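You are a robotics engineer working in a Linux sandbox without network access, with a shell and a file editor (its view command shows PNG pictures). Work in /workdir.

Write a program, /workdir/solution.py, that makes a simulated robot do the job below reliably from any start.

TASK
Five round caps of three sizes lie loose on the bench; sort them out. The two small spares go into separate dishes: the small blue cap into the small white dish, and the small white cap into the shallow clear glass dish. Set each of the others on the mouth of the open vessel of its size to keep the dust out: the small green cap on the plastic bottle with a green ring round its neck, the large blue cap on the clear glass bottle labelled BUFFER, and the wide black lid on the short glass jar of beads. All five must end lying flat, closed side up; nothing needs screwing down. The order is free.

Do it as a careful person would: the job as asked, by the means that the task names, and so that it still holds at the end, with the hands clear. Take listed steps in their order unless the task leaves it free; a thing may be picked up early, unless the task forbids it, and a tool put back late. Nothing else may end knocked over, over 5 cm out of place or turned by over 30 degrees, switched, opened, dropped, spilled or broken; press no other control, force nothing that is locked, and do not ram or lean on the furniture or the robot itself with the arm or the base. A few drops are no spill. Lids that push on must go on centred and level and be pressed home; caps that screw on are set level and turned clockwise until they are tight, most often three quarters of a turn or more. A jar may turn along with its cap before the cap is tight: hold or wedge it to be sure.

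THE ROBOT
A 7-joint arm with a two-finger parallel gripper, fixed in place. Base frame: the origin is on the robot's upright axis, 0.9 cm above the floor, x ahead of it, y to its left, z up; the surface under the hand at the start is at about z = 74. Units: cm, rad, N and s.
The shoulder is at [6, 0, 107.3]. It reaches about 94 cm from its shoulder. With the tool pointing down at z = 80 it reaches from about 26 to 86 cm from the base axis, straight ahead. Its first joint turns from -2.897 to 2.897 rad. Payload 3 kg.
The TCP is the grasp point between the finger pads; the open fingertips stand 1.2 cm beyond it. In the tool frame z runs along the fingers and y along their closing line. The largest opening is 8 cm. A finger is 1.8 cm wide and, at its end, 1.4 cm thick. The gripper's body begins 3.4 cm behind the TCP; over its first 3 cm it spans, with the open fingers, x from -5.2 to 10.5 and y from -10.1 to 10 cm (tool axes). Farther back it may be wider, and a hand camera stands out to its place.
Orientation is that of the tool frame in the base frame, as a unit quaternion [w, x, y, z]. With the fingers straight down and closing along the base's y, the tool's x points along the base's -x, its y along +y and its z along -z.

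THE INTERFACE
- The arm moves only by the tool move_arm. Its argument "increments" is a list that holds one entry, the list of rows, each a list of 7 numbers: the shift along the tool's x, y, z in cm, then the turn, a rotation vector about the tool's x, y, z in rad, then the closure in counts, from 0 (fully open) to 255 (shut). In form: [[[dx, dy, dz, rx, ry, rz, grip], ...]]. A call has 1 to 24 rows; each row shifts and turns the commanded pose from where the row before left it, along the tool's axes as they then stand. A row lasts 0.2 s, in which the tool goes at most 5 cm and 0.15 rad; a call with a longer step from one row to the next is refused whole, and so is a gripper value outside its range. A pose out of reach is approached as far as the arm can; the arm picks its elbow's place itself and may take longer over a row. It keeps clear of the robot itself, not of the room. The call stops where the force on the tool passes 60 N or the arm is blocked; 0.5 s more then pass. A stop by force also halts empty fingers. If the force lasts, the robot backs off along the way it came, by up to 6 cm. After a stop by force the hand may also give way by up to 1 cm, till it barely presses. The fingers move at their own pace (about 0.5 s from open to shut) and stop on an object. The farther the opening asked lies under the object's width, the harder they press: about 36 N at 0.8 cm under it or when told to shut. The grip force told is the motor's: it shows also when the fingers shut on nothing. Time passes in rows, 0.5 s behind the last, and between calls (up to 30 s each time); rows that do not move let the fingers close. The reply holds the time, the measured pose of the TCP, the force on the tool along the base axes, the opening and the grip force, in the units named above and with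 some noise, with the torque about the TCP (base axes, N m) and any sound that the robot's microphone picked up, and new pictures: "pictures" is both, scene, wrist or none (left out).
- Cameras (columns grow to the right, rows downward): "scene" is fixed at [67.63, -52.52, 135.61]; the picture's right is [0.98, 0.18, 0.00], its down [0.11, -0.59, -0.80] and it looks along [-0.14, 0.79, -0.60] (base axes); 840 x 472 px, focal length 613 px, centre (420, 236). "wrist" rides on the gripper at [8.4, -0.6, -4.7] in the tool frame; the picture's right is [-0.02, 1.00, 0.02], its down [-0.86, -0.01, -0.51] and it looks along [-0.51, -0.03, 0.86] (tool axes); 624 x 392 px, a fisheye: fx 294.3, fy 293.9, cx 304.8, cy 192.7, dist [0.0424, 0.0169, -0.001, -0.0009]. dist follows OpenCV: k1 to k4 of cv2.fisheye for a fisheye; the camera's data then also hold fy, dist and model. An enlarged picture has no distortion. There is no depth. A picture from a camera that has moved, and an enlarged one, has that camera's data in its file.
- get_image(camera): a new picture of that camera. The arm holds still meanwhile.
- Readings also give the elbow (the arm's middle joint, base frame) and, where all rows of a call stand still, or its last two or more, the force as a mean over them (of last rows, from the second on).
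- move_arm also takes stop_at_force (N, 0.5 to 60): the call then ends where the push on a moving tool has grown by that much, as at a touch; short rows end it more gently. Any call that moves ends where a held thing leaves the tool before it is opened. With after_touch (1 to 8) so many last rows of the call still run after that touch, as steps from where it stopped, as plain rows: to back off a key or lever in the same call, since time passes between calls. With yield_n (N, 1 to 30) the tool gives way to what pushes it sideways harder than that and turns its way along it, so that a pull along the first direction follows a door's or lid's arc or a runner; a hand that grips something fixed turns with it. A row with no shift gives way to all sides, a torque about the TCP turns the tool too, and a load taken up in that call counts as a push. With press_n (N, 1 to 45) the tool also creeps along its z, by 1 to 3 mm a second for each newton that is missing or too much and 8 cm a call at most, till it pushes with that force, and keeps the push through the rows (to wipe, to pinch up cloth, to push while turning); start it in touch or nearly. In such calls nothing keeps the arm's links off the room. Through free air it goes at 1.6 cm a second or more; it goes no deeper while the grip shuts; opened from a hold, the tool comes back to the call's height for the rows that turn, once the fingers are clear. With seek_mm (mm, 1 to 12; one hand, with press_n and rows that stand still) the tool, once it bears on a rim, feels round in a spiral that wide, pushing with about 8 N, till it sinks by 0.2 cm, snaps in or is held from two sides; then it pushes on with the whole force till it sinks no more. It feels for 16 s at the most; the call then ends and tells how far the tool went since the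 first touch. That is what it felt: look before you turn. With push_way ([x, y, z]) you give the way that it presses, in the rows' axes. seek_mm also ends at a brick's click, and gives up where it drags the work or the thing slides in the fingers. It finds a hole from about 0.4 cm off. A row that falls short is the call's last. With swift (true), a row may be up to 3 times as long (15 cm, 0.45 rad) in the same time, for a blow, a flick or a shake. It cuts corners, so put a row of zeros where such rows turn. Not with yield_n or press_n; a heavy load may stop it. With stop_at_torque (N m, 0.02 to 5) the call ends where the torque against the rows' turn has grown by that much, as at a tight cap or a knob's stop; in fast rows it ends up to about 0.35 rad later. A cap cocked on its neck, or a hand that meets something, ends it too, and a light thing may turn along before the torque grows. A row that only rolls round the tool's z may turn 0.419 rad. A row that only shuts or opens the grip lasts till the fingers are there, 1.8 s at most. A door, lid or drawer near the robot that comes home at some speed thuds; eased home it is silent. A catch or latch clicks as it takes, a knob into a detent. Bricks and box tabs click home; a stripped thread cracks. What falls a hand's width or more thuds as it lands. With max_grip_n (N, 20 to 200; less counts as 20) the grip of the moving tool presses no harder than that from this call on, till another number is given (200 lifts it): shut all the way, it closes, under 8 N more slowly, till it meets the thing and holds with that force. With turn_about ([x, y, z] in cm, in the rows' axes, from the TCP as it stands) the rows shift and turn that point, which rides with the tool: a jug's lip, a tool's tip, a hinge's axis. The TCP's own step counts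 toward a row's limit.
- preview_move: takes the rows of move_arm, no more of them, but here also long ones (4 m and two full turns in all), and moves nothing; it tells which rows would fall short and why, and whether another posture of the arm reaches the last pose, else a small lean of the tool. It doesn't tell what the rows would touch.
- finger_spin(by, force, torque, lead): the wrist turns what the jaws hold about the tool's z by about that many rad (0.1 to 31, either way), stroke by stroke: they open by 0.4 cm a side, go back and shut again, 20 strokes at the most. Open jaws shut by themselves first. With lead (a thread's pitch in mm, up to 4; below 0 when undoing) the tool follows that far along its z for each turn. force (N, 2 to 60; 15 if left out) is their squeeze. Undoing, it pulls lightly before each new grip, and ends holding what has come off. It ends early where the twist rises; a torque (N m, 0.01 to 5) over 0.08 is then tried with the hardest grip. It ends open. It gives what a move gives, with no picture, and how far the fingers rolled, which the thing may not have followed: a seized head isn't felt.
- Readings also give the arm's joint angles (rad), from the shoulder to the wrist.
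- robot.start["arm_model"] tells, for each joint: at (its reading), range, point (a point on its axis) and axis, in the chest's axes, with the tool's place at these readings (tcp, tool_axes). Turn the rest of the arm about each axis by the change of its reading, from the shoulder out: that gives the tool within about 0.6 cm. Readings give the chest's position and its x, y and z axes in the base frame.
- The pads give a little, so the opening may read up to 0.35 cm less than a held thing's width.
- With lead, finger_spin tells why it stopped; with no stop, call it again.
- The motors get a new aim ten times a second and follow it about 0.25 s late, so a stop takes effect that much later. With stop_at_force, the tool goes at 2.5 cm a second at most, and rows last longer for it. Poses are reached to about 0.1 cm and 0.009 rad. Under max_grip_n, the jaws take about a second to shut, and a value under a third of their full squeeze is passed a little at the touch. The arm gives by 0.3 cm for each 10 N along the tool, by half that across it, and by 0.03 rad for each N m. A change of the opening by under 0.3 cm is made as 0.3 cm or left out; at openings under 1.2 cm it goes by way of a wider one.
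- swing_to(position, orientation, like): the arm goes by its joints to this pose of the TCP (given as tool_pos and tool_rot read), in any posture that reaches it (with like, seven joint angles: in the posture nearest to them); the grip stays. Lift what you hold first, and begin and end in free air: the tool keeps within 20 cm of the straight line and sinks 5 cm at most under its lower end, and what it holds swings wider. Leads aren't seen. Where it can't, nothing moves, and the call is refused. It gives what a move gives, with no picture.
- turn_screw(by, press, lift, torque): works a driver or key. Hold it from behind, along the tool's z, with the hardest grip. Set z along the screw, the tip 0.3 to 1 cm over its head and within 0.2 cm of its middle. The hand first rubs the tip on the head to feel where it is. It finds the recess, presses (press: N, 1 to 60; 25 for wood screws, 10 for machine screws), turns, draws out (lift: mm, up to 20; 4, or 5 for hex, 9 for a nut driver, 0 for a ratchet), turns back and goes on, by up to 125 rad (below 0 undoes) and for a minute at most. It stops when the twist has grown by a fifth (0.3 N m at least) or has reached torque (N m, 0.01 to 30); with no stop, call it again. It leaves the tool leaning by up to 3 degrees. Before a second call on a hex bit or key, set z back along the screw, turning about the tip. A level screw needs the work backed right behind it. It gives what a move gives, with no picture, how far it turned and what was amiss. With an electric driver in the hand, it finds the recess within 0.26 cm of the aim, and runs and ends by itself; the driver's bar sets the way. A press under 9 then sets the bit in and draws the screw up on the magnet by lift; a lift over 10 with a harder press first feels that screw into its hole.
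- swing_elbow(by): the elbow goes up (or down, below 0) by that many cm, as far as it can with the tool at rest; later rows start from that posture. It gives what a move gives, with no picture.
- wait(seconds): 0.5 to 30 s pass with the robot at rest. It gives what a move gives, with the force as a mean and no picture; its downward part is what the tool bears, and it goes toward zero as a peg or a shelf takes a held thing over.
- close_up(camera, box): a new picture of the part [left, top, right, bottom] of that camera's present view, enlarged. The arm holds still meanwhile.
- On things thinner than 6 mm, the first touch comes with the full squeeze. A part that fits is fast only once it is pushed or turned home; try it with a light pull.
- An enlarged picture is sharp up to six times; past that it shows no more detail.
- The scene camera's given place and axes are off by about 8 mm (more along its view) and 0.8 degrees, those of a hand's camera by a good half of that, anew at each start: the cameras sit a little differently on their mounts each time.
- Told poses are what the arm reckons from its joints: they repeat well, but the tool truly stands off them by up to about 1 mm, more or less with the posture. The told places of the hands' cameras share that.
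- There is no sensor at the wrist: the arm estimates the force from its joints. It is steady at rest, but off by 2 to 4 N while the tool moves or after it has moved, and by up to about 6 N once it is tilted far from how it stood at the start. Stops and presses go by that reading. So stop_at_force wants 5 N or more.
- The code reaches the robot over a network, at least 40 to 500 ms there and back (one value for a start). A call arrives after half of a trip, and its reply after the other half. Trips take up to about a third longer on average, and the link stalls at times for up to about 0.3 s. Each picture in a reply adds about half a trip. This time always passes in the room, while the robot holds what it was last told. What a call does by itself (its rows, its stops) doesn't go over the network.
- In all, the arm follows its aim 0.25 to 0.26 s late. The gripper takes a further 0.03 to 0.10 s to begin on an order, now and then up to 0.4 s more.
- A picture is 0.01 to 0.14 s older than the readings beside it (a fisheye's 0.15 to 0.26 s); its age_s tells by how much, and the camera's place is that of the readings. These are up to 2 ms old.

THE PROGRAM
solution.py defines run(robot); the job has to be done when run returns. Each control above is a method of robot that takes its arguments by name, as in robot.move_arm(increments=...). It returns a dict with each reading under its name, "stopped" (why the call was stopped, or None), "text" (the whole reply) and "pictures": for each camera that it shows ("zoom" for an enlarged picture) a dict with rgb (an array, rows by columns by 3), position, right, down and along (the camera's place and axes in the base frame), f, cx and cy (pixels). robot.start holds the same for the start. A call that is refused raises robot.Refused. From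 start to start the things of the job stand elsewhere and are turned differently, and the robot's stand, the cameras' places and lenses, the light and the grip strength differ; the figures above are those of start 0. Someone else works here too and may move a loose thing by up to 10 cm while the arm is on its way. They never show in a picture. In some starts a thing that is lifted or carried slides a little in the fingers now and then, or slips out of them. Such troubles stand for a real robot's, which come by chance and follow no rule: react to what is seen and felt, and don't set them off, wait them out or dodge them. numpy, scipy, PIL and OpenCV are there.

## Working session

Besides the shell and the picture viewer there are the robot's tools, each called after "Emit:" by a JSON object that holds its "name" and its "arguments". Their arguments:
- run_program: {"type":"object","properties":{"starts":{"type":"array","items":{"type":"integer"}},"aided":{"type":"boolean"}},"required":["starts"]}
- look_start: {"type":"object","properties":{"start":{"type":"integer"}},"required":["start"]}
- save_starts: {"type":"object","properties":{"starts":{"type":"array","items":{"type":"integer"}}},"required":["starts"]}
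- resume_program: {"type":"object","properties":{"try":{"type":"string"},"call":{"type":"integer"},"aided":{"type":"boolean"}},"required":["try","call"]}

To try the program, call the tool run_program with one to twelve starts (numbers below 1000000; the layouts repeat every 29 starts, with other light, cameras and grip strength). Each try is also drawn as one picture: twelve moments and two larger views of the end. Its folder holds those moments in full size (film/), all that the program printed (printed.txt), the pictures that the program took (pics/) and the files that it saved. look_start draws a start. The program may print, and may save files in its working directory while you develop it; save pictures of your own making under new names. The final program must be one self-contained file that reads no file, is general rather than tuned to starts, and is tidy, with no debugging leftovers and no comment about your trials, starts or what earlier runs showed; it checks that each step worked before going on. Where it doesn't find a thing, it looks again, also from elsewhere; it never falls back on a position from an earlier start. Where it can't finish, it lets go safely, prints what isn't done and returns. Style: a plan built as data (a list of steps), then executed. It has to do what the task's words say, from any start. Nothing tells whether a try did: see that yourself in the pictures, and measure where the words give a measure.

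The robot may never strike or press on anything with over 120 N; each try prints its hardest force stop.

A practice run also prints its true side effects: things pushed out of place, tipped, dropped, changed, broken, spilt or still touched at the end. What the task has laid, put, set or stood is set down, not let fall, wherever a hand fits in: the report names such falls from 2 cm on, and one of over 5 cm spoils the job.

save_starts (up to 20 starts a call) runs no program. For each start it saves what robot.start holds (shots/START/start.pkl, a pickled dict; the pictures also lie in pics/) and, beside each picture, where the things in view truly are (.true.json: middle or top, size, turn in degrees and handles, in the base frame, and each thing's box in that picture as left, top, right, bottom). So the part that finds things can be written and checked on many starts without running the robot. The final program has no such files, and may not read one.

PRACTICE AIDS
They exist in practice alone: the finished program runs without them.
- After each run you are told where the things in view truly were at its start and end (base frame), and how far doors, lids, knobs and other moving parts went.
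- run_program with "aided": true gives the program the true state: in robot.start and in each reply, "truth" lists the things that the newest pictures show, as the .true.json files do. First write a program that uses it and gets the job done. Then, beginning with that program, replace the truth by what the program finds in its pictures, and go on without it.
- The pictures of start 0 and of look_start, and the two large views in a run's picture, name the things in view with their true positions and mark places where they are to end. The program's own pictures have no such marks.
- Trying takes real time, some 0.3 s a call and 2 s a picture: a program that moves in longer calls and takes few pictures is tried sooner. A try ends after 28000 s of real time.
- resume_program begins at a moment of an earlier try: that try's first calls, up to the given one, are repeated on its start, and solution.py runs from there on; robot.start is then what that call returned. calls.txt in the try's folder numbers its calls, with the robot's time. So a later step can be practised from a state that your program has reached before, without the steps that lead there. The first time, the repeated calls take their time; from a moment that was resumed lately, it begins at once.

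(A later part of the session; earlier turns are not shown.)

Emit:
{"name": "run_program", "arguments": {"starts": [4009,4013,4023,4024,4025,4026,4027,4028,4029,4030]}}

```text
start 4009: the program ran to its end; ended at 448 s after 320 calls; force stops 0; side effects: none; picture: runs/027_start4009/film.png
truly, at the start (base frame, cm): bottle cap middle [66.5, -12.4, 76.3], turned -56.0 degrees; weighing dish middle [74.6, -13.7, 76.7], turned 38.0 degrees; bottle cap middle [65.5, 26.8, 76.3], turned -48.0 degrees; petri dish middle [75.7, 53.4, 76.2], turned 138.0 degrees; bottle cap middle [62.2, 15.7, 76.3], turned -36.0 degrees; sample bottle middle [73.7, 26.8, 83.1], turned -61.0 degrees; cap middle [61.2, 5.2, 76.8], turned -120.0 degrees; lab bottle middle [88.3, 19.5, 82.0], turned 114.0 degrees; jar lid middle [72.2, -2.9, 76.3], turned -130.0 degrees; bead jar middle [82.4, 5.3, 80.0], turned 27.0 degrees
truly, at the end (base frame, cm): bottle cap middle [74.6, -13.5, 76.7], turned 71.0 degrees; weighing dish middle [74.6, -13.7, 76.7], turned 38.0 degrees; bottle cap middle [76.0, 53.2, 76.7], turned 0.0 degrees; petri dish middle [75.7, 53.4, 76.2], turned 139.0 degrees; bottle cap middle [73.7, 27.0, 90.4], turned -30.0 degrees; sample bottle middle [73.7, 27.0, 83.1], turned -61.0 degrees; cap middle [88.2, 19.5, 88.2], turned -51.0 degrees; lab bottle middle [88.2, 19.5, 82.0], turned 114.0 degrees; jar lid middle [82.4, 5.2, 84.3], turned -107.0 degrees; bead jar middle [82.4, 5.2, 80.0], turned 27.0 degrees; conical flask middle [83.5, -20.4, 82.0], turned -87.0 degrees
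truly, parts that move: top bench drawer slides from 0 (shut) to 452 (open) mm: 0 at the start, 0 to 0 on the way, 0 at the end; stirrer plate heat dial turns from 270 (shut) to 0 (open) degrees: 270 at the start, 270 to 270 on the way, 270 at the end; stirrer plate stir dial turns from 0 (shut) to 180 (open) degrees: 0 at the start, 0 to 0 on the way, 0 at the end; lab balance tare button slides from 0 (shut) to 2 (open) mm: -0 at the start, -0 to -0 on the way, -0 at the end
All five caps are sorted.

start 4013: the program ran to its end; ended at 428 s after 317 calls; force stops 0; side effects: none; picture: runs/027_start4013/film.png
truly, at the start (base frame, cm): bottle cap middle [57.6, 34.2, 76.4], turned -84.0 degrees; weighing dish middle [69.9, 24.9, 76.7], turned -21.0 degrees; bottle cap middle [23.7, 57.5, 76.4], turned -57.0 degrees; petri dish middle [15.1, 77.0, 76.3], turned 141.0 degrees; bottle cap middle [35.7, 54.7, 76.4], turned -1.0 degrees; sample bottle middle [27.1, 74.2, 83.1], turned 37.0 degrees; cap middle [38.5, 44.9, 76.9], turned -5.0 degrees; lab bottle middle [48.4, 52.4, 82.0], turned -41.0 degrees; jar lid middle [52.7, 45.0, 76.3], turned -84.0 degrees; bead jar middle [66.4, 38.3, 80.0], turned -70.0 degrees
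truly, at the end (base frame, cm): bottle cap middle [69.6, 24.6, 76.8], turned -103.0 degrees; weighing dish middle [69.9, 24.9, 76.7], turned -21.0 degrees; bottle cap middle [15.1, 77.0, 76.8], turned -42.0 degrees; petri dish middle [15.2, 77.0, 76.3], turned 141.0 degrees; bottle cap middle [27.1, 74.2, 90.3], turned 38.0 degrees; sample bottle middle [27.1, 74.2, 83.1], turned 37.0 degrees; cap middle [48.5, 52.4, 88.2], turned -8.0 degrees; lab bottle middle [48.5, 52.4, 82.0], turned -41.0 degrees; jar lid middle [66.4, 38.2, 84.3], turned -126.0 degrees; bead jar middle [66.4, 38.2, 80.0], turned -70.0 degrees; conical flask middle [66.7, 48.2, 82.9], turned 2.0 degrees
truly, parts that move: top bench drawer slides from 0 (shut) to 446 (open) mm: 0 at the start, 0 to 0 on the way, 0 at the end; stirrer plate heat dial turns from 270 (shut) to 0 (open) degrees: 270 at the start, 270 to 270 on the way, 270 at the end; stirrer plate stir dial turns from 0 (shut) to 180 (open) degrees: 0 at the start, 0 to 0 on the way, 0 at the end; left glassware cupboard door turns from 0 (shut) to 108 (open) degrees: 0 at the start, 0 to 0 on the way, 0 at the end; second bench drawer slides from 0 (shut) to 446 (open) mm: 0 at the start, 0 to 0 on the way, 0 at the end; third bench drawer slides from 0 (shut) to 446 (open) mm: 0 at the start, 0 to 0 on the way, 0 at the end; lab balance tare button slides from 0 (shut) to 2 (open) mm: -0 at the start, -0 to -0 on the way, -0 at the end
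All five caps are sorted.

start 4023: the program ran to its end; ended at 3200 s after 1950 calls; force stops 0; side effects: weigh dish tipped; weigh dish was pushed out of place; picture: runs/027_start4023/film.png
truly, at the start (base frame, cm): bottle cap middle [56.2, 29.9, 74.7], turned -93.0 degrees; weighing dish middle [64.2, 5.9, 75.0], turned -136.0 degrees; bottle cap middle [28.1, 53.6, 74.7], turned -20.0 degrees; petri dish middle [9.5, 79.8, 74.6], turned -36.0 degrees; bottle cap middle [38.7, 53.0, 74.7], turned -71.0 degrees; sample bottle middle [32.2, 75.9, 81.2], turned 36.0 degrees; cap middle [37.9, 38.3, 75.1], turned -86.0 degrees; lab bottle middle [48.5, 55.0, 80.2], turned -76.0 degrees; jar lid middle [46.7, 42.9, 74.6], turned -10.0 degrees; bead jar middle [64.8, 28.6, 78.2], turned 113.0 degrees
truly, at the end (base frame, cm): bottle cap middle [64.1, 10.9, 74.9], turned -132.0 degrees; weighing dish middle [64.2, 7.0, 76.4], turned -151.0 degrees; bottle cap middle [9.6, 80.2, 75.0], turned -1.0 degrees; petri dish middle [9.5, 80.0, 74.6], turned -36.0 degrees; bottle cap middle [32.1, 75.8, 88.4], turned -44.0 degrees; sample bottle middle [32.1, 75.8, 81.2], turned 36.0 degrees; cap middle [48.5, 55.1, 86.2], turned -127.0 degrees; lab bottle middle [48.5, 55.1, 80.2], turned -76.0 degrees; jar lid middle [64.8, 28.8, 82.4], turned 56.0 degrees; bead jar middle [64.8, 28.8, 78.2], turned 113.0 degrees
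truly, parts that move: top bench drawer slides from 0 (shut) to 438 (open) mm: 0 at the start, 0 to 0 on the way, 0 at the end; stirrer plate stir dial turns from 0 (shut) to 180 (open) degrees: 0 at the start, 0 to 0 on the way, 0 at the end; stirrer plate heat dial turns from 270 (shut) to 0 (open) degrees: 270 at the start, 270 to 270 on the way, 270 at the end; dial turns from 0 (shut) to 355 (open) degrees: 0 at the start, 0 to 0 on the way, 0 at the end; second bench drawer slides from 0 (shut) to 438 (open) mm: 0 at the start, 0 to 0 on the way, 0 at the end; third bench drawer slides from 0 (shut) to 438 (open) mm: 0 at the start, 0 to 0 on the way, 0 at the end; left glassware cupboard door turns from 0 (shut) to 108 (open) degrees: 0 at the start, 0 to 0 on the way, 0 at the end; lab balance tare button slides from 0 (shut) to 2 (open) mm: -0 at the start, -0 to -0 on the way, -0 at the end
Step 'put small blue cap' failed: stopped in row 4: the held thing left the tool; the commanded pose is now the measured one
Step 'take small blue cap' failed: the white dish is not to be found
Step 'take small blue cap' failed: the white dish is not to be found
Step 'take small blue cap' failed: the white dish is not to be found
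Step 'take small blue cap' failed: the white dish is not to be found
Step 'take small blue cap' failed: the white dish is not to be found
Step 'take small blue cap' failed: the white dish is not to be found
Step 'take small blue cap' failed: the white dish is not to be found
Step 'take small blue cap' failed: the white dish is not to be found
Not done: the small blue cap is not on or in the white dish

start 4024: the program ran to its end; ended at 517 s after 317 calls; force stops 0; side effects: none; picture: runs/027_start4024/film.png
truly, at the start (base frame, cm): bottle cap middle [48.0, 28.4, 77.0], turned -65.0 degrees; weighing dish middle [62.9, 17.6, 77.3], turned -72.0 degrees; bottle cap middle [18.1, 57.9, 77.0], turned -55.0 degrees; petri dish middle [6.2, 70.8, 76.9], turned -144.0 degrees; bottle cap middle [27.0, 54.3, 77.0], turned -11.0 degrees; sample bottle middle [23.5, 77.8, 83.7], turned -138.0 degrees; cap middle [33.8, 42.7, 77.4], turned -59.0 degrees; lab bottle middle [44.8, 75.1, 82.7], turned -168.0 degrees; jar lid middle [49.3, 38.2, 76.9], turned -45.0 degrees; bead jar middle [54.9, 50.4, 80.6], turned 61.0 degrees
truly, at the end (base frame, cm): bottle cap middle [62.4, 17.4, 77.3], turned -75.0 degrees; weighing dish middle [62.9, 17.6, 77.3], turned -72.0 degrees; bottle cap middle [6.4, 70.6, 77.3], turned -43.0 degrees; petri dish middle [6.3, 70.7, 76.9], turned -143.0 degrees; bottle cap middle [23.5, 77.8, 91.1], turned -1.0 degrees; sample bottle middle [23.5, 77.8, 83.7], turned -140.0 degrees; cap middle [44.9, 75.1, 88.9], turned -142.0 degrees; lab bottle middle [44.9, 75.1, 82.7], turned -168.0 degrees; jar lid middle [54.9, 50.4, 85.0], turned -33.0 degrees; bead jar middle [54.9, 50.4, 80.6], turned 61.0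 degrees; conical flask middle [66.0, 41.9, 82.8], turned -84.0 degrees
truly, parts that move: top bench drawer slides from 0 (shut) to 452 (open) mm: 0 at the start, 0 to 0 on the way, 0 at the end; stirrer plate heat dial turns from 270 (shut) to 0 (open) degrees: 270 at the start, 270 to 270 on the way, 270 at the end; stirrer plate stir dial turns from 0 (shut) to 180 (open) degrees: 0 at the start, 0 to 0 on the way, 0 at the end; left glassware cupboard door turns from 0 (shut) to 108 (open) degrees: 0 at the start, 0 to 0 on the way, 0 at the end; dial turns from 0 (shut) to 355 (open) degrees: 0 at the start, 0 to 0 on the way, 0 at the end; right glassware cupboard door turns from 0 (shut) to 108 (open) degrees: 0 at the start, 0 to 0 on the way, 0 at the end; second bench drawer slides from 0 (shut) to 452 (open) mm: 0 at the start, 0 to 0 on the way, 0 at the end; third bench drawer slides from 0 (shut) to 452 (open) mm: 0 at the start, 0 to 0 on the way, 0 at the end
All five caps are sorted.

start 4025: the program ran to its end; ended at 419 s after 315 calls; force stops 0; side effects: none; picture: runs/027_start4025/film.png
truly, at the start (base frame, cm): bottle cap middle [65.6, -2.1, 85.5], turned -47.0 degrees; weighing dish middle [71.1, -8.7, 85.9], turned 114.0 degrees; bottle cap middle [46.8, 30.2, 85.5], turned -12.0 degrees; petri dish middle [38.4, 44.8, 85.4], turned 144.0 degrees; bottle cap middle [44.8, 17.0, 85.5], turned -5.0 degrees; sample bottle middle [60.3, 35.7, 93.0], turned -66.0 degrees; cap middle [53.8, 19.6, 86.1], turned -46.0 degrees; lab bottle middle [66.7, 48.2, 91.8], turned 120.0 degrees; jar lid middle [56.1, 7.8, 85.5], turned -81.0 degrees; bead jar middle [79.0, -1.0, 89.6], turned -32.0 degrees
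truly, at the end (base frame, cm): bottle cap middle [71.0, -8.8, 86.0], turned -103.0 degrees; weighing dish middle [71.1, -8.7, 85.9], turned 114.0 degrees; bottle cap middle [38.4, 44.9, 86.0], turned 8.0 degrees; petri dish middle [38.4, 44.9, 85.4], turned 144.0 degrees; bottle cap middle [60.2, 35.7, 101.1], turned 3.0 degrees; sample bottle middle [60.2, 35.7, 93.0], turned -66.0 degrees; cap middle [66.7, 48.2, 98.7], turned 107.0 degrees; lab bottle middle [66.7, 48.2, 91.8], turned 120.0 degrees; jar lid middle [79.1, -1.1, 94.4], turned -90.0 degrees; bead jar middle [79.1, -1.1, 89.6], turned -32.0 degrees
truly, parts that move: stirrer plate heat dial turns from 270 (shut) to 0 (open) degrees: 270 at the start, 270 to 270 on the way, 270 at the end; lab balance tare button slides from 0 (shut) to 2 (open) mm: -0 at the start, -0 to -0 on the way, -0 at the end; stirrer plate stir dial turns from 0 (shut) to 180 (open) degrees: 0 at the start, 0 to 0 on the way, 0 at the end; top bench drawer slides from 0 (shut) to 499 (open) mm: 0 at the start, 0 to 0 on the way, 0 at the end; lab balance side door slides from 0 (shut) to 113 (open) mm: 0 at the start, 0 to 0 on the way, 0 at the end; left glassware cupboard door turns from 0 (shut) to 108 (open) degrees: 0 at the start, 0 to 0 on the way, 0 at the end; second bench drawer slides from 0 (shut) to 499 (open) mm: 0 at the start, 0 to 0 on the way, 0 at the end; third bench drawer slides from 0 (shut) to 499 (open) mm: 0 at the start, 0 to 0 on the way, 0 at the end
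All five caps are sorted.

start 4026: the program ran to its end; ended at 442 s after 315 calls; force stops 0; side effects: none; picture: runs/027_start4026/film.png
truly, at the start (base frame, cm): bottle cap middle [48.8, 18.2, 84.8], turned -36.0 degrees; weighing dish middle [49.4, 34.5, 85.2], turned 122.0 degrees; bottle cap middle [15.8, 54.0, 84.8], turned -39.0 degrees; petri dish middle [8.8, 78.2, 84.7], turned 80.0 degrees; bottle cap middle [24.4, 47.2, 84.8], turned -96.0 degrees; sample bottle middle [43.6, 72.3, 92.2], turned 128.0 degrees; cap middle [27.5, 35.0, 85.3], turned -103.0 degrees; lab bottle middle [35.0, 53.0, 91.0], turned -7.0 degrees; jar lid middle [39.7, 26.9, 84.7], turned -59.0 degrees; bead jar middle [65.8, 14.9, 88.8], turned -49.0 degrees
truly, at the end (base frame, cm): bottle cap middle [49.4, 33.9, 85.2], turned -60.0 degrees; weighing dish middle [49.3, 34.5, 85.2], turned 122.0 degrees; bottle cap middle [8.8, 78.1, 85.2], turned -45.0 degrees; petri dish middle [8.8, 78.3, 84.7], turned 80.0 degrees; sample bottle middle [43.7, 72.3, 92.2], turned 128.0 degrees; cap middle [34.9, 53.0, 97.8], turned -100.0 degrees; lab bottle middle [34.9, 53.0, 91.0], turned -6.0 degrees; jar lid middle [65.7, 15.0, 93.5], turned -93.0 degrees; bead jar middle [65.7, 15.0, 88.8], turned -49.0 degrees; lab beaker middle [53.4, 44.9, 88.6], turned -70.0 degrees; conical flask middle [66.7, 31.0, 91.4], turned -37.0 degrees; lab beaker middle [58.3, 56.1, 88.6], turned 55.0 degrees; conical flask middle [78.7, 29.5, 91.4], turned -33.0 degrees
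truly, parts that move: top bench drawer slides from 0 (shut) to 495 (open) mm: 0 at the start, 0 to 0 on the way, 0 at the end; stirrer plate heat dial turns from 270 (shut) to 0 (open) degrees: 270 at the start, 270 to 270 on the way, 270 at the end; stirrer plate stir dial turns from 0 (shut) to 180 (open) degrees: 0 at the start, 0 to 0 on the way, 0 at the end; burette stopcock turns from 0 (shut) to 90 (open) degrees: 0 at the start, 0 to 0 on the way, 0 at the end; second bench drawer slides from 0 (shut) to 495 (open) mm: 0 at the start, 0 to 0 on the way, 0 at the end; lab balance tare button slides from 0 (shut) to 2 (open) mm: -0 at the start, -0 to -0 on the way, -0 at the end; third bench drawer slides from 0 (shut) to 495 (open) mm: 0 at the start, 0 to 0 on the way, 0 at the end; left glassware cupboard door turns from 0 (shut) to 108 (open) degrees: 0 at the start, 0 to 0 on the way, 0 at the end
All five caps are sorted.

start 4027: the program ran to its end; ended at 547 s after 315 calls; force stops 0; side effects: none; picture: runs/027_start4027/film.png
truly, at the start (base frame, cm): bottle cap middle [51.2, 44.4, 78.3], turned -41.0 degrees; weighing dish middle [68.0, 29.4, 78.7], turned -50.0 degrees; bottle cap middle [24.4, 64.3, 78.3], turned -18.0 degrees; petri dish middle [27.3, 82.2, 78.2], turned 14.0 degrees; bottle cap middle [35.5, 62.4, 78.3], turned 19.0 degrees; sample bottle middle [45.6, 83.0, 85.1], turned 131.0 degrees; cap middle [33.0, 52.5, 78.8], turned -72.0 degrees; lab bottle middle [46.8, 66.7, 84.1], turned -177.0 degrees; jar lid middle [43.0, 53.4, 78.3], turned -34.0 degrees; bead jar middle [53.0, 54.7, 82.0], turned -45.0 degrees
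truly, at the end (base frame, cm): bottle cap middle [68.0, 29.4, 78.7], turned -59.0 degrees; weighing dish middle [68.0, 29.4, 78.7], turned -50.0 degrees; bottle cap middle [27.6, 82.1, 78.7], turned -124.0 degrees; petri dish middle [27.3, 82.2, 78.2], turned 14.0 degrees; bottle cap middle [45.5, 83.0, 92.5], turned 56.0 degrees; sample bottle middle [45.5, 83.0, 85.1], turned 132.0 degrees; cap middle [46.7, 66.8, 90.3], turned -74.0 degrees; lab bottle middle [46.7, 66.8, 84.1], turned -177.0 degrees; jar lid middle [53.0, 54.8, 86.4], turned -116.0 degrees; bead jar middle [53.0, 54.8, 82.0], turned -46.0 degrees
truly, parts that move: top bench drawer slides from 0 (shut) to 455 (open) mm: 0 at the start, 0 to 0 on the way, 0 at the end; dial turns from 0 (shut) to 355 (open) degrees: 0 at the start, 0 to 0 on the way, 0 at the end; stirrer plate stir dial turns from 0 (shut) to 180 (open) degrees: 0 at the start, 0 to 0 on the way, 0 at the end; second bench drawer slides from 0 (shut) to 455 (open) mm: 0 at the start, 0 to 0 on the way, 0 at the end; stirrer plate heat dial turns from 270 (shut) to 0 (open) degrees: 270 at the start, 270 to 270 on the way, 270 at the end; left glassware cupboard door turns from 0 (shut) to 108 (open) degrees: 0 at the start, 0 to 0 on the way, 0 at the end
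All five caps are sorted.

start 4028: the program ran to its end; ended at 528 s after 317 calls; force stops 0; side effects: none; picture: runs/027_start4028/film.png
truly, at the start (base frame, cm): bottle cap middle [71.6, 20.1, 85.0], turned -38.0 degrees; weighing dish middle [80.9, 3.8, 85.4], turned -111.0 degrees; bottle cap middle [31.2, 36.8, 85.0], turned -21.0 degrees; petri dish middle [31.8, 58.4, 84.9], turned 80.0 degrees; bottle cap middle [40.7, 30.6, 85.0], turned 7.0 degrees; sample bottle middle [53.1, 63.8, 92.5], turned -103.0 degrees; cap middle [54.8, 28.5, 85.5], turned -47.0 degrees; lab bottle middle [58.6, 40.8, 91.3], turned 126.0 degrees; jar lid middle [62.1, 18.7, 84.9], turned -86.0 degrees; bead jar middle [68.5, 28.5, 89.0], turned -80.0 degrees
truly, at the end (base frame, cm): bottle cap middle [81.0, 3.7, 85.4], turned -102.0 degrees; weighing dish middle [80.9, 3.8, 85.4], turned -111.0 degrees; bottle cap middle [31.8, 58.5, 85.4], turned -21.0 degrees; petri dish middle [31.8, 58.5, 84.9], turned 80.0 degrees; sample bottle middle [53.1, 63.8, 92.5], turned -103.0 degrees; cap middle [58.6, 40.9, 98.2], turned -41.0 degrees; lab bottle middle [58.6, 40.9, 91.3], turned 126.0 degrees; jar lid middle [68.5, 28.5, 93.8], turned -44.0 degrees; bead jar middle [68.5, 28.5, 89.0], turned -80.0 degrees
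truly, parts that move: stirrer plate heat dial turns from 270 (shut) to 0 (open) degrees: 270 at the start, 270 to 270 on the way, 270 at the end; stirrer plate stir dial turns from 0 (shut) to 180 (open) degrees: 0 at the start, 0 to 0 on the way, 0 at the end; top bench drawer slides from 0 (shut) to 501 (open) mm: 0 at the start, 0 to 0 on the way, 0 at the end; lab balance tare button slides from 0 (shut) to 2 (open) mm: -0 at the start, -0 to -0 on the way, -0 at the end; second bench drawer slides from 0 (shut) to 501 (open) mm: 0 at the start, 0 to 0 on the way, 0 at the end; third bench drawer slides from 0 (shut) to 501 (open) mm: 0 at the start, 0 to 0 on the way, 0 at the end; left glassware cupboard door turns from 0 (shut) to 108 (open) degrees: 0 at the start, 0 to 0 on the way, 0 at the end
All five caps are sorted.

start 4029: the program ran to its end; ended at 457 s after 321 calls; force stops 0; side effects: none; picture: runs/027_start4029/film.png
truly, at the start (base frame, cm): bottle cap middle [46.0, 16.5, 84.4], turned 2.0 degrees; weighing dish middle [61.2, 7.6, 84.7], turned -107.0 degrees; bottle cap middle [18.6, 39.4, 84.4], turned -84.0 degrees; petri dish middle [10.2, 48.4, 84.2], turned -173.0 degrees; bottle cap middle [27.2, 36.9, 84.4], turned -32.0 degrees; sample bottle middle [37.4, 70.2, 91.7], turned -86.0 degrees; cap middle [33.9, 28.7, 84.9], turned -26.0 degrees; lab bottle middle [35.8, 38.2, 90.6], turned 137.0 degrees; jar lid middle [42.5, 24.1, 84.3], turned -51.0 degrees; bead jar middle [53.1, 29.2, 88.3], turned -124.0 degrees; lab beaker middle [50.8, 45.7, 88.1], turned 72.0 degrees
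truly, at the end (base frame, cm): bottle cap middle [61.2, 7.7, 84.8], turned -9.0 degrees; weighing dish middle [61.2, 7.6, 84.7], turned -107.0 degrees; bottle cap middle [10.2, 48.4, 84.8], turned -71.0 degrees; petri dish middle [10.2, 48.4, 84.2], turned -173.0 degrees; bottle cap middle [37.6, 70.1, 99.7], turned 6.0 degrees; sample bottle middle [37.6, 70.1, 91.7], turned -85.0 degrees; cap middle [35.6, 38.1, 97.3], turned -51.0 degrees; lab bottle middle [35.6, 38.1, 90.6], turned 134.0 degrees; jar lid middle [53.1, 29.1, 93.0], turned 34.0 degrees; bead jar middle [53.1, 29.1, 88.3], turned -124.0 degrees; conical flask middle [67.9, 23.4, 90.5], turned 2.0 degrees; lab beaker middle [63.2, 34.1, 88.1], turned -97.0 degrees; conical flask middle [82.0, 23.2, 90.5], turned -28.0 degrees; conical flask middle [88.2, 13.1, 90.5], turned -63.0 degrees
truly, parts that move: lab balance tare button slides from 0 (shut) to 2 (open) mm: -0 at the start, -0 to -0 on the way, -0 at the end; stirrer plate heat dial turns from 270 (shut) to 0 (open) degrees: 270 at the start, 270 to 270 on the way, 270 at the end; top bench drawer slides from 0 (shut) to 491 (open) mm: 0 at the start, 0 to 0 on the way, 0 at the end; stirrer plate stir dial turns from 0 (shut) to 180 (open) degrees: 0 at the start, 0 to 0 on the way, 0 at the end; lab balance side door slides from 0 (shut) to 112 (open) mm: 0 at the start, 0 to 0 on the way, 0 at the end; left glassware cupboard door turns from 0 (shut) to 108 (open) degrees: 0 at the start, 0 to 0 on the way, 0 at the end; second bench drawer slides from 0 (shut) to 491 (open) mm: 0 at the start, 0 to 0 on the way, 0 at the end; third bench drawer slides from 0 (shut) to 491 (open) mm: 0 at the start, 0 to 0 on the way, 0 at the end
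All five caps are sorted.

start 4030: the program ran to its end; ended at 439 s after 315 calls; force stops 0; side effects: none; picture: runs/027_start4030/film.png
truly, at the start (base frame, cm): bottle cap middle [48.3, 33.8, 77.5], turned 8.0 degrees; weighing dish middle [68.6, 35.4, 77.9], turned 9.0 degrees; bottle cap middle [16.2, 64.9, 77.5], turned -53.0 degrees; petri dish middle [29.0, 78.8, 77.4], turned -104.0 degrees; bottle cap middle [34.1, 59.5, 77.5], turned -57.0 degrees; sample bottle middle [36.9, 67.8, 84.2], turned -44.0 degrees; cap middle [31.1, 53.4, 78.0], turned -75.0 degrees; lab bottle middle [45.1, 63.7, 83.2], turned -43.0 degrees; jar lid middle [38.8, 49.8, 77.5], turned -101.0 degrees; bead jar middle [52.8, 57.8, 81.2], turned 89.0 degrees
truly, at the end (base frame, cm): bottle cap middle [68.6, 35.5, 77.9], turned -7.0 degrees; weighing dish middle [68.6, 35.4, 77.9], turned 9.0 degrees; bottle cap middle [28.9, 78.9, 77.9], turned 135.0 degrees; petri dish middle [29.0, 78.8, 77.4], turned -104.0 degrees; bottle cap middle [36.8, 67.8, 91.6], turned -90.0 degrees; sample bottle middle [36.8, 67.8, 84.2], turned -43.0 degrees; cap middle [45.1, 63.7, 89.4], turned -102.0 degrees; lab bottle middle [45.1, 63.7, 83.2], turned -43.0 degrees; jar lid middle [52.7, 57.9, 85.5], turned -81.0 degrees; bead jar middle [52.7, 57.9, 81.2], turned 89.0 degrees; conical flask middle [67.9, 49.4, 83.9], turned -77.0 degrees
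truly, parts that move: top bench drawer slides from 0 (shut) to 450 (open) mm: 0 at the start, 0 to 0 on the way, 0 at the end; stirrer plate stir dial turns from 0 (shut) to 180 (open) degrees: 0 at the start, 0 to 0 on the way, 0 at the end; stirrer plate heat dial turns from 270 (shut) to 0 (open) degrees: 270 at the start, 270 to 270 on the way, 270 at the end; dial turns from 0 (shut) to 355 (open) degrees: 0 at the start, 0 to 0 on the way, 0 at the end; lab balance tare button slides from 0 (shut) to 2 (open) mm: -0 at the start, -0 to -0 on the way, -0 at the end
All five caps are sorted.
```

```bash
cd /workdir && md5sum solution.py && ls runs | tail -15 && cat runs/027_start4023/printed.txt && cat runs/027_start4023/calls.txt | head -80 && ls runs/027_start4023 runs/027_start4023/pics runs/027_start4023/film
```

```text
b05dcbeb0227aef87aeec3d88d61fd9e  solution.py
025_start4018
025_start4019
025_start4020
025_start4021
025_start4022
027_start4009
027_start4013
027_start4023
027_start4024
027_start4025
027_start4026
027_start4027
027_start4028
027_start4029
027_start4030
Step 'put small blue cap' failed: stopped in row 4: the held thing left the tool; the commanded pose is now the measured one
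Step 'take small blue cap' failed: the white dish is not to be found
Step 'take small blue cap' failed: the white dish is not to be found
Step 'take small blue cap' failed: the white dish is not to be found
Step 'take small blue cap' failed: the white dish is not to be found
Step 'take small blue cap' failed: the white dish is not to be found
Step 'take small blue cap' failed: the white dish is not to be found
Step 'take small blue cap' failed: the white dish is not to be found
Step 'take small blue cap' failed: the white dish is not to be found
Not done: the small blue cap is not on or in the white dish
1 1.3 s wait
2 1.8 s get_image
3 2.6 s preview_move
4 8.4 s move_arm
5 12.0 s move_arm
6 13.5 s wait
7 14.0 s get_image
8 14.8 s preview_move
9 17.1 s move_arm
10 18.6 s wait
11 19.1 s get_image
12 19.8 s preview_move
13 22.2 s move_arm
14 23.7 s wait
15 24.3 s get_image
16 25.0 s preview_move
17 27.4 s move_arm
18 28.9 s wait
19 29.4 s get_image
20 30.2 s preview_move
21 32.6 s move_arm
22 34.1 s wait
23 34.6 s get_image
24 38.3 s preview_move
25 41.8 s move_arm
26 43.3 s wait
27 43.8 s get_image
28 44.5 s preview_move
29 46.9 s move_arm
30 48.4 s wait
31 48.9 s get_image
32 49.6 s preview_move
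33 52.0 s move_arm
34 53.6 s wait
35 54.1 s get_image
36 54.8 s preview_move
37 57.4 s move_arm
38 59.0 s wait
39 59.5 s get_image
40 60.3 s preview_move
41 63.4 s move_arm
42 65.0 s wait
43 65.5 s get_image
44 66.2 s preview_move
45 68.7 s move_arm
46 70.3 s wait
47 70.8 s get_image
48 71.7 s preview_move
49 74.8 s move_arm
50 76.3 s wait
51 76.7 s get_image
52 77.5 s preview_move
53 79.9 s move_arm
54 81.3 s wait
55 81.9 s get_image
56 82.6 s preview_move
57 85.0 s move_arm
58 86.6 s wait
59 87.0 s get_image
60 87.7 s preview_move
61 90.1 s move_arm
62 91.6 s wait
63 92.1 s get_image
64 92.9 s preview_move
65 95.3 s move_arm
66 96.8 s wait
67 97.3 s get_image
68 98.1 s preview_move
69 100.5 s move_arm
70 102.0 s wait
71 102.6 s get_image
72 103.3 s preview_move
73 108.4 s move_arm
74 109.8 s wait
75 110.3 s get_image
76 111.2 s preview_move
77 116.0 s move_arm
78 117.6 s wait
79 118.0 s get_image
80 118.8 s preview_move
runs/027_start4023:
calls.txt
film
film.png
pics
printed.txt
solution.py

runs/027_start4023/film:
00_0s.png
01_69s.png
02_116s.png
03_271s.png
04_547s.png
05_842s.png
06_1039s.png
07_1421s.png
08_1950s.png
09_2534s.png
10_2808s.png
11_3200s.png

runs/027_start4023/pics:
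000_scene.json
000_scene.png
000_wrist.json
000_wrist.png
002_wrist.json
002_wrist.png
009_wrist.json
009_wrist.png
014_wrist.json
014_wrist.png
019_wrist.json
019_wrist.png
024_wrist.json
024_wrist.png
029_wrist.json
029_wrist.png
034_wrist.json
034_wrist.png
039_wrist.json
039_wrist.png
044_wrist.json
044_wrist.png
049_wrist.json
049_wrist.png
054_wrist.json
054_wrist.png
059_wrist.json
059_wrist.png
064_wrist.json
064_wrist.png
069_wrist.json
069_wrist.png
074_wrist.json
074_wrist.png
079_wrist.json
079_wrist.png
084_wrist.json
084_wrist.png
089_wrist.json
089_wrist.png
094_wrist.json
094_wrist.png
099_wrist.json
099_wrist.png
1000_wrist.json
1000_wrist.png
1004_wrist.json
1004_wrist.png
1008_wrist.json
1008_wrist.png
1012_wrist.json
1012_wrist.png
1017_wrist.json
1017_wrist.png
1021_wrist.json
1021_wrist.png
1025_wrist.json
1025_wrist.png
1029_wrist.json
1029_wrist.png
1033_wrist.json
1033_wrist.png
1037_wrist.json
1037_wrist.png
1041_wrist.json
1041_wrist.png
1045_wrist.json
1045_wrist.png
1049_wrist.json
1049_wrist.png
104_wrist.json
104_wrist.png
1053_wrist.json
1053_wrist.png
1057_wrist.json
1057_wrist.png
1061_wrist.json
1061_wrist.png
1065_wrist.json
1065_wrist.png
1069_wrist.json
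1069_wrist.png
1073_wrist.json
1073_wrist.png
1079_zoom.json
1079_zoom.png
1082_zoom.json
1082_zoom.png
1085_zoom.json
1085_zoom.png
1089_zoom.json
1089_zoom.png
1094_wrist.json
1094_wrist.png
1098_wrist.json
1098_wrist.png
109_wrist.json
109_wrist.png
1102_wrist.json
1102_wrist.png
1106_wrist.json
1106_wrist.png
1110_wrist.json
1110_wrist.png
1114_wrist.json
1114_wrist.png
1118_wrist.json
1118_wrist.png
1122_wrist.json
1122_wrist.png
1126_wrist.json
1126_wrist.png
1131_wrist.json
1131_wrist.png
1135_wrist.json
1135_wrist.png
1139_wrist.json
1139_wrist.png
1143_wrist.json
1143_wrist.png
1147_wrist.json
1147_wrist.png
1151_wrist.json
1151_wrist.png
1155_wrist.json
1155_wrist.png
1159_wrist.json
1159_wrist.png
1163_wrist.json
1163_wrist.png
1167_wrist.json
1167_wrist.png
116_wrist.json
116_wrist.png
1171_wrist.json
1171_wrist.png
1175_wrist.json
1175_wrist.png
1180_wrist.json
1180_wrist.png
1184_wrist.json
1184_wrist.png
1189_wrist.json
1189_wrist.png
1193_wrist.json
1193_wrist.png
1197_wrist.json
1197_wrist.png
119_zoom.json
119_zoom.png
1201_wrist.json
1201_wrist.png
1205_wrist.json
1205_wrist.png
1209_wrist.json
1209_wrist.png
1213_wrist.json
1213_wrist.png
1217_wrist.json
1217_wrist.png
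1221_wrist.json
1221_wrist.png
1225_wrist.json
1225_wrist.png
1229_wrist.json
1229_wrist.png
1233_wrist.json
1233_wrist.png
1237_wrist.json
1237_wrist.png
1241_wrist.json
1241_wrist.png
1245_wrist.json
1245_wrist.png
1249_wrist.json
1249_wrist.png
1253_wrist.json
1253_wrist.png
1257_wrist.json
1257_wrist.png
125_zoom.json
125_zoom.png
1262_wrist.json
1262_wrist.png
1267_zoom.json
1267_zoom.png
1270_zoom.json
1270_zoom.png
1273_zoom.json
1273_zoom.png
1277_zoom.json
1277_zoom.png
1282_wrist.json
1282_wrist.png
1286_wrist.json
1286_wrist.png
1290_wrist.json
1290_wrist.png
1294_wrist.json
1294_wrist.png
1298_wrist.json
1298_wrist.png
1302_wrist.json
1302_wrist.png
1306_wrist.json
1306_wrist.png
1310_wrist.json
1310_wrist.png
1314_wrist.json
1314_wrist.png
1319_wrist.json
1319_wrist.png
1323_wrist.json
1323_wrist.png
1327_wrist.json
1327_wrist.png
132_zoom.json
132_zoom.png
1331_wrist.json
1331_wrist.png
1335_wrist.json
1335_wrist.png
1339_wrist.json
1339_wrist.png
1343_wrist.json
1343_wrist.png
1347_wrist.json
1347_wrist.png
1351_wrist.json
1351_wrist.png
1355_wrist.json
1355_wrist.png
1359_wrist.json
1359_wrist.png
1363_wrist.json
1363_wrist.png
1368_wrist.json
1368_wrist.png
136_wrist.json
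136_wrist.png
1372_wrist.json
1372_wrist.png
1376_wrist.json
1376_wrist.png
1380_wrist.json
1380_wrist.png
1385_wrist.json
1385_wrist.png
1389_wrist.json
1389_wrist.png
1393_wrist.json
1393_wrist.png
1397_wrist.json
1397_wrist.png
139_zoom.json
139_zoom.png
1401_wrist.json
1401_wrist.png
1405_wrist.json
1405_wrist.png
1409_wrist.json
1409_wrist.png
1413_wrist.json
1413_wrist.png
1417_wrist.json
1417_wrist.png
1421_wrist.json
1421_wrist.png
1425_wrist.json
1425_wrist.png
1429_wrist.json
1429_wrist.png
1433_wrist.json
1433_wrist.png
1437_wrist.json
1437_wrist.png
1441_wrist.json
1441_wrist.png
1445_wrist.json
1445_wrist.png
1449_wrist.json
1449_wrist.png
1455_zoom.json
1455_zoom.png
1458_zoom.json
1458_zoom.png
1461_zoom.json
1461_zoom.png
1465_zoom.json
1465_zoom.png
1470_wrist.json
1470_wrist.png
1474_wrist.json
1474_wrist.png
1478_wrist.json
1478_wrist.png
1482_wrist.json
1482_wrist.png
1486_wrist.json
1486_wrist.png
1490_wrist.json
1490_wrist.png
1494_wrist.json
1494_wrist.png
1498_wrist.json
1498_wrist.png
149_wrist.json
149_wrist.png
1502_wrist.json
1502_wrist.png
1506_wrist.json
1506_wrist.png
1510_wrist.json
1510_wrist.png
1514_wrist.json
1514_wrist.png
1518_wrist.json
1518_wrist.png
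1522_wrist.json
1522_wrist.png
1526_wrist.json
1526_wrist.png
1530_wrist.json
1530_wrist.png
1534_wrist.json
1534_wrist.png
1539_wrist.json
1539_wrist.png
1543_wrist.json
1543_wrist.png
1547_wrist.json
1547_wrist.png
154_wrist.json
154_wrist.png
1551_wrist.json
1551_wrist.png
1556_wrist.json
1556_wrist.png
1560_wrist.json
1560_wrist.png
1564_wrist.json
1564_wrist.png
1568_wrist.json
1568_wrist.png
1572_wrist.json
1572_wrist.png
1576_wrist.json
1576_wrist.png
1580_wrist.json
1580_wrist.png
1584_wrist.json
1584_wrist.png
1588_wrist.json
1588_wrist.png
158_wrist.json
158_wrist.png
1592_wrist.json
1592_wrist.png
1596_wrist.json
1596_wrist.png
1600_wrist.json
1600_wrist.png
1604_wrist.json
1604_wrist.png
1608_wrist.json
1608_wrist.png
1612_wrist.json
1612_wrist.png
1616_wrist.json
1616_wrist.png
1620_wrist.json
1620_wrist.png
1625_wrist.json
1625_wrist.png
1629_wrist.json
1629_wrist.png
162_wrist.json
162_wrist.png
1633_wrist.json
1633_wrist.png
1637_wrist.json
1637_wrist.png
1642_zoom.json
1642_zoom.png
1645_zoom.json
1645_zoom.png
1648_zoom.json
1648_zoom.png
1652_zoom.json
1652_zoom.png
1657_wrist.json
1657_wrist.png
1661_wrist.json
1661_wrist.png
1665_wrist.json
1665_wrist.png
1669_wrist.json
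1669_wrist.png
1673_wrist.json
1673_wrist.png
1677_wrist.json
1677_wrist.png
167_wrist.json
167_wrist.png
1681_wrist.json
1681_wrist.png
1685_wrist.json
1685_wrist.png
1689_wrist.json
1689_wrist.png
1693_wrist.json
1693_wrist.png
1697_wrist.json
1697_wrist.png
1701_wrist.json
1701_wrist.png
1706_wrist.json
1706_wrist.png
1710_wrist.json
1710_wrist.png
1714_wrist.json
1714_wrist.png
1718_wrist.json
1718_wrist.png
171_wrist.json
171_wrist.png
1722_wrist.json
1722_wrist.png
1726_wrist.json
1726_wrist.png
1730_wrist.json
1730_wrist.png
1734_wrist.json
1734_wrist.png
1738_wrist.json
1738_wrist.png
1743_wrist.json
1743_wrist.png
1747_wrist.json
1747_wrist.png
1751_wrist.json
1751_wrist.png
1755_wrist.json
1755_wrist.png
1759_wrist.json
1759_wrist.png
175_wrist.json
175_wrist.png
1763_wrist.json
1763_wrist.png
1767_wrist.json
1767_wrist.png
1771_wrist.json
1771_wrist.png
1775_wrist.json
1775_wrist.png
1779_wrist.json
1779_wrist.png
1783_wrist.json
1783_wrist.png
1787_wrist.json
1787_wrist.png
1791_wrist.json
1791_wrist.png
1795_wrist.json
1795_wrist.png
1800_wrist.json
1800_wrist.png
1804_wrist.json
1804_wrist.png
1808_wrist.json
1808_wrist.png
180_wrist.json
180_wrist.png
1812_wrist.json
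1812_wrist.png
1816_wrist.json
1816_wrist.png
1820_wrist.json
1820_wrist.png
1824_wrist.json
1824_wrist.png
1829_zoom.json
1829_zoom.png
1832_zoom.json
1832_zoom.png
1835_zoom.json
1835_zoom.png
1839_zoom.json
1839_zoom.png
1844_wrist.json
1844_wrist.png
1848_wrist.json
1848_wrist.png
184_wrist.json
184_wrist.png
1852_wrist.json
1852_wrist.png
1856_wrist.json
1856_wrist.png
1860_wrist.json
1860_wrist.png
1864_wrist.json
1864_wrist.png
1868_wrist.json
1868_wrist.png
1872_wrist.json
1872_wrist.png
1876_wrist.json
1876_wrist.png
1880_wrist.json
1880_wrist.png
1885_wrist.json
1885_wrist.png
1889_wrist.json
1889_wrist.png
1893_wrist.json
1893_wrist.png
1897_wrist.json
1897_wrist.png
189_wrist.json
189_wrist.png
1901_wrist.json
1901_wrist.png
1905_wrist.json
1905_wrist.png
1909_wrist.json
1909_wrist.png
1913_wrist.json
1913_wrist.png
1917_wrist.json
1917_wrist.png
1921_wrist.json
1921_wrist.png
1925_wrist.json
1925_wrist.png
1930_wrist.json
1930_wrist.png
1934_wrist.json
1934_wrist.png
1938_wrist.json
1938_wrist.png
193_wrist.json
193_wrist.png
1942_wrist.json
1942_wrist.png
1946_wrist.json
1946_wrist.png
1950_wrist.json
1950_wrist.png
1954_wrist.json
1954_wrist.png
1958_wrist.json
1958_wrist.png
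1962_wrist.json
1962_wrist.png
1966_wrist.json
1966_wrist.png
1970_wrist.json
1970_wrist.png
1974_wrist.json
1974_wrist.png
1978_wrist.json
1978_wrist.png
197_wrist.json
197_wrist.png
1982_wrist.json
1982_wrist.png
1987_wrist.json
1987_wrist.png
1991_wrist.json
1991_wrist.png
1995_wrist.json
1995_wrist.png
1999_wrist.json
1999_wrist.png
2003_wrist.json
2003_wrist.png
2007_wrist.json
2007_wrist.png
2011_wrist.json
2011_wrist.png
2016_zoom.json
2016_zoom.png
2019_zoom.json
2019_zoom.png
2022_zoom.json
2022_zoom.png
2026_zoom.json
2026_zoom.png
202_wrist.json
202_wrist.png
206_wrist.json
206_wrist.png
210_wrist.json
210_wrist.png
215_wrist.json
215_wrist.png
219_wrist.json
219_wrist.png
223_wrist.json
223_wrist.png
228_wrist.json
228_wrist.png
232_wrist.json
232_wrist.png
236_wrist.json
236_wrist.png
242_wrist.json
242_wrist.png
246_wrist.json
246_wrist.png
251_wrist.json
251_wrist.png
255_wrist.json
255_wrist.png
259_wrist.json
259_wrist.png
264_wrist.json
264_wrist.png
268_wrist.json
268_wrist.png
272_wrist.json
272_wrist.png
276_wrist.json
276_wrist.png
280_wrist.json
280_wrist.png
285_wrist.json
285_wrist.png
289_wrist.json
289_wrist.png
293_wrist.json
293_wrist.png
297_wrist.json
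297_wrist.png
302_wrist.json
302_wrist.png
306_wrist.json
306_wrist.png
310_wrist.json
310_wrist.png
314_wrist.json
314_wrist.png
319_wrist.json
319_wrist.png
323_wrist.json
323_wrist.png
327_wrist.json
327_wrist.png
332_wrist.json
332_wrist.png
335_zoom.json
335_zoom.png
340_zoom.json
340_zoom.png
347_zoom.json
347_zoom.png
351_wrist.json
351_wrist.png
353_zoom.json
353_zoom.png
357_zoom.json
357_zoom.png
360_zoom.json
360_zoom.png
368_zoom.json
368_zoom.png
373_zoom.json
373_zoom.png
377_wrist.json
377_wrist.png
381_zoom.json
381_zoom.png
386_zoom.json
386_zoom.png
392_zoom.json
392_zoom.png
396_wrist.json
396_wrist.png
399_zoom.json
399_zoom.png
403_zoom.json
403_zoom.png
406_zoom.json
406_zoom.png
413_zoom.json
413_zoom.png
418_zoom.json
418_zoom.png
423_wrist.json
423_wrist.png
426_zoom.json
426_zoom.png
431_zoom.json
431_zoom.png
437_zoom.json
437_zoom.png
442_wrist.json
442_wrist.png
444_zoom.json
444_zoom.png
448_zoom.json
448_zoom.png
451_zoom.json
451_zoom.png
458_zoom.json
458_zoom.png
463_zoom.json
463_zoom.png
469_wrist.json
469_wrist.png
472_zoom.json
472_zoom.png
477_zoom.json
477_zoom.png
483_zoom.json
483_zoom.png
488_wrist.json
488_wrist.png
490_zoom.json
490_zoom.png
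494_zoom.json
494_zoom.png
497_zoom.json
497_zoom.png
504_zoom.json
504_zoom.png
509_zoom.json
509_zoom.png
512_zoom.json
512_zoom.png
516_zoom.json
516_zoom.png
520_zoom.json
520_zoom.png
525_wrist.json
525_wrist.png
529_wrist.json
529_wrist.png
533_wrist.json
533_wrist.png
537_wrist.json
537_wrist.png
542_wrist.json
542_wrist.png
546_wrist.json
546_wrist.png
550_wrist.json
550_wrist.png
554_wrist.json
554_wrist.png
558_wrist.json
558_wrist.png
562_wrist.json
562_wrist.png
566_wrist.json
566_wrist.png
570_wrist.json
570_wrist.png
574_wrist.json
574_wrist.png
579_wrist.json
579_wrist.png
583_wrist.json
583_wrist.png
587_wrist.json
587_wrist.png
591_wrist.json
591_wrist.png
595_wrist.json
595_wrist.png
599_wrist.json
599_wrist.png
603_wrist.json
603_wrist.png
608_wrist.json
608_wrist.png
613_wrist.json
613_wrist.png
617_wrist.json
617_wrist.png
621_wrist.json
621_wrist.png
625_wrist.json
625_wrist.png
629_wrist.json
629_wrist.png
633_wrist.json
633_wrist.png
638_wrist.json
638_wrist.png
642_wrist.json
642_wrist.png
646_wrist.json
646_wrist.png
650_wrist.json
650_wrist.png
654_wrist.json
654_wrist.png
658_wrist.json
658_wrist.png
662_wrist.json
662_wrist.png
666_wrist.json
666_wrist.png
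670_wrist.json
670_wrist.png
674_wrist.json
674_wrist.png
679_wrist.json
679_wrist.png
683_wrist.json
683_wrist.png
687_wrist.json
687_wrist.png
691_wrist.json
691_wrist.png
695_wrist.json
695_wrist.png
700_zoom.json
700_zoom.png
703_zoom.json
703_zoom.png
707_zoom.json
707_zoom.png
711_zoom.json
711_zoom.png
716_wrist.json
716_wrist.png
720_wrist.json
720_wrist.png
724_wrist.json
724_wrist.png
728_wrist.json
728_wrist.png
732_wrist.json
732_wrist.png
736_wrist.json
736_wrist.png
741_wrist.json
741_wrist.png
745_wrist.json
745_wrist.png
749_wrist.json
749_wrist.png
753_wrist.json
753_wrist.png
757_wrist.json
757_wrist.png
761_wrist.json
761_wrist.png
765_wrist.json
765_wrist.png
769_wrist.json
769_wrist.png
773_wrist.json
773_wrist.png
777_wrist.json
777_wrist.png
781_wrist.json
781_wrist.png
785_wrist.json
785_wrist.png
790_wrist.json
790_wrist.png
794_wrist.json
794_wrist.png
798_wrist.json
798_wrist.png
803_wrist.json
803_wrist.png
807_wrist.json
807_wrist.png
811_wrist.json
811_wrist.png
815_wrist.json
815_wrist.png
819_wrist.json
819_wrist.png
823_wrist.json
823_wrist.png
828_wrist.json
828_wrist.png
832_wrist.json
832_wrist.png
836_wrist.json
836_wrist.png
840_wrist.json
840_wrist.png
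844_wrist.json
844_wrist.png
848_wrist.json
848_wrist.png
852_wrist.json
852_wrist.png
856_wrist.json
856_wrist.png
860_wrist.json
860_wrist.png
864_wrist.json
864_wrist.png
868_wrist.json
868_wrist.png
872_wrist.json
872_wrist.png
877_wrist.json
877_wrist.png
881_wrist.json
881_wrist.png
885_wrist.json
885_wrist.png
890_zoom.json
890_zoom.png
893_zoom.json
893_zoom.png
896_zoom.json
896_zoom.png
900_zoom.json
900_zoom.png
905_wrist.json
905_wrist.png
910_wrist.json
910_wrist.png
914_wrist.json
914_wrist.png
918_wrist.json
918_wrist.png
922_wrist.json
922_wrist.png
926_wrist.json
926_wrist.png
930_wrist.json
930_wrist.png
934_wrist.json
934_wrist.png
938_wrist.json
938_wrist.png
942_wrist.json
942_wrist.png
946_wrist.json
946_wrist.png
950_wrist.json
950_wrist.png
954_wrist.json
954_wrist.png
958_wrist.json
958_wrist.png
962_wrist.json
962_wrist.png
966_wrist.json
966_wrist.png
971_wrist.json
971_wrist.png
975_wrist.json
975_wrist.png
979_wrist.json
979_wrist.png
983_wrist.json
983_wrist.png
987_wrist.json
987_wrist.png
992_wrist.json
992_wrist.png
996_wrist.json
996_wrist.png
```

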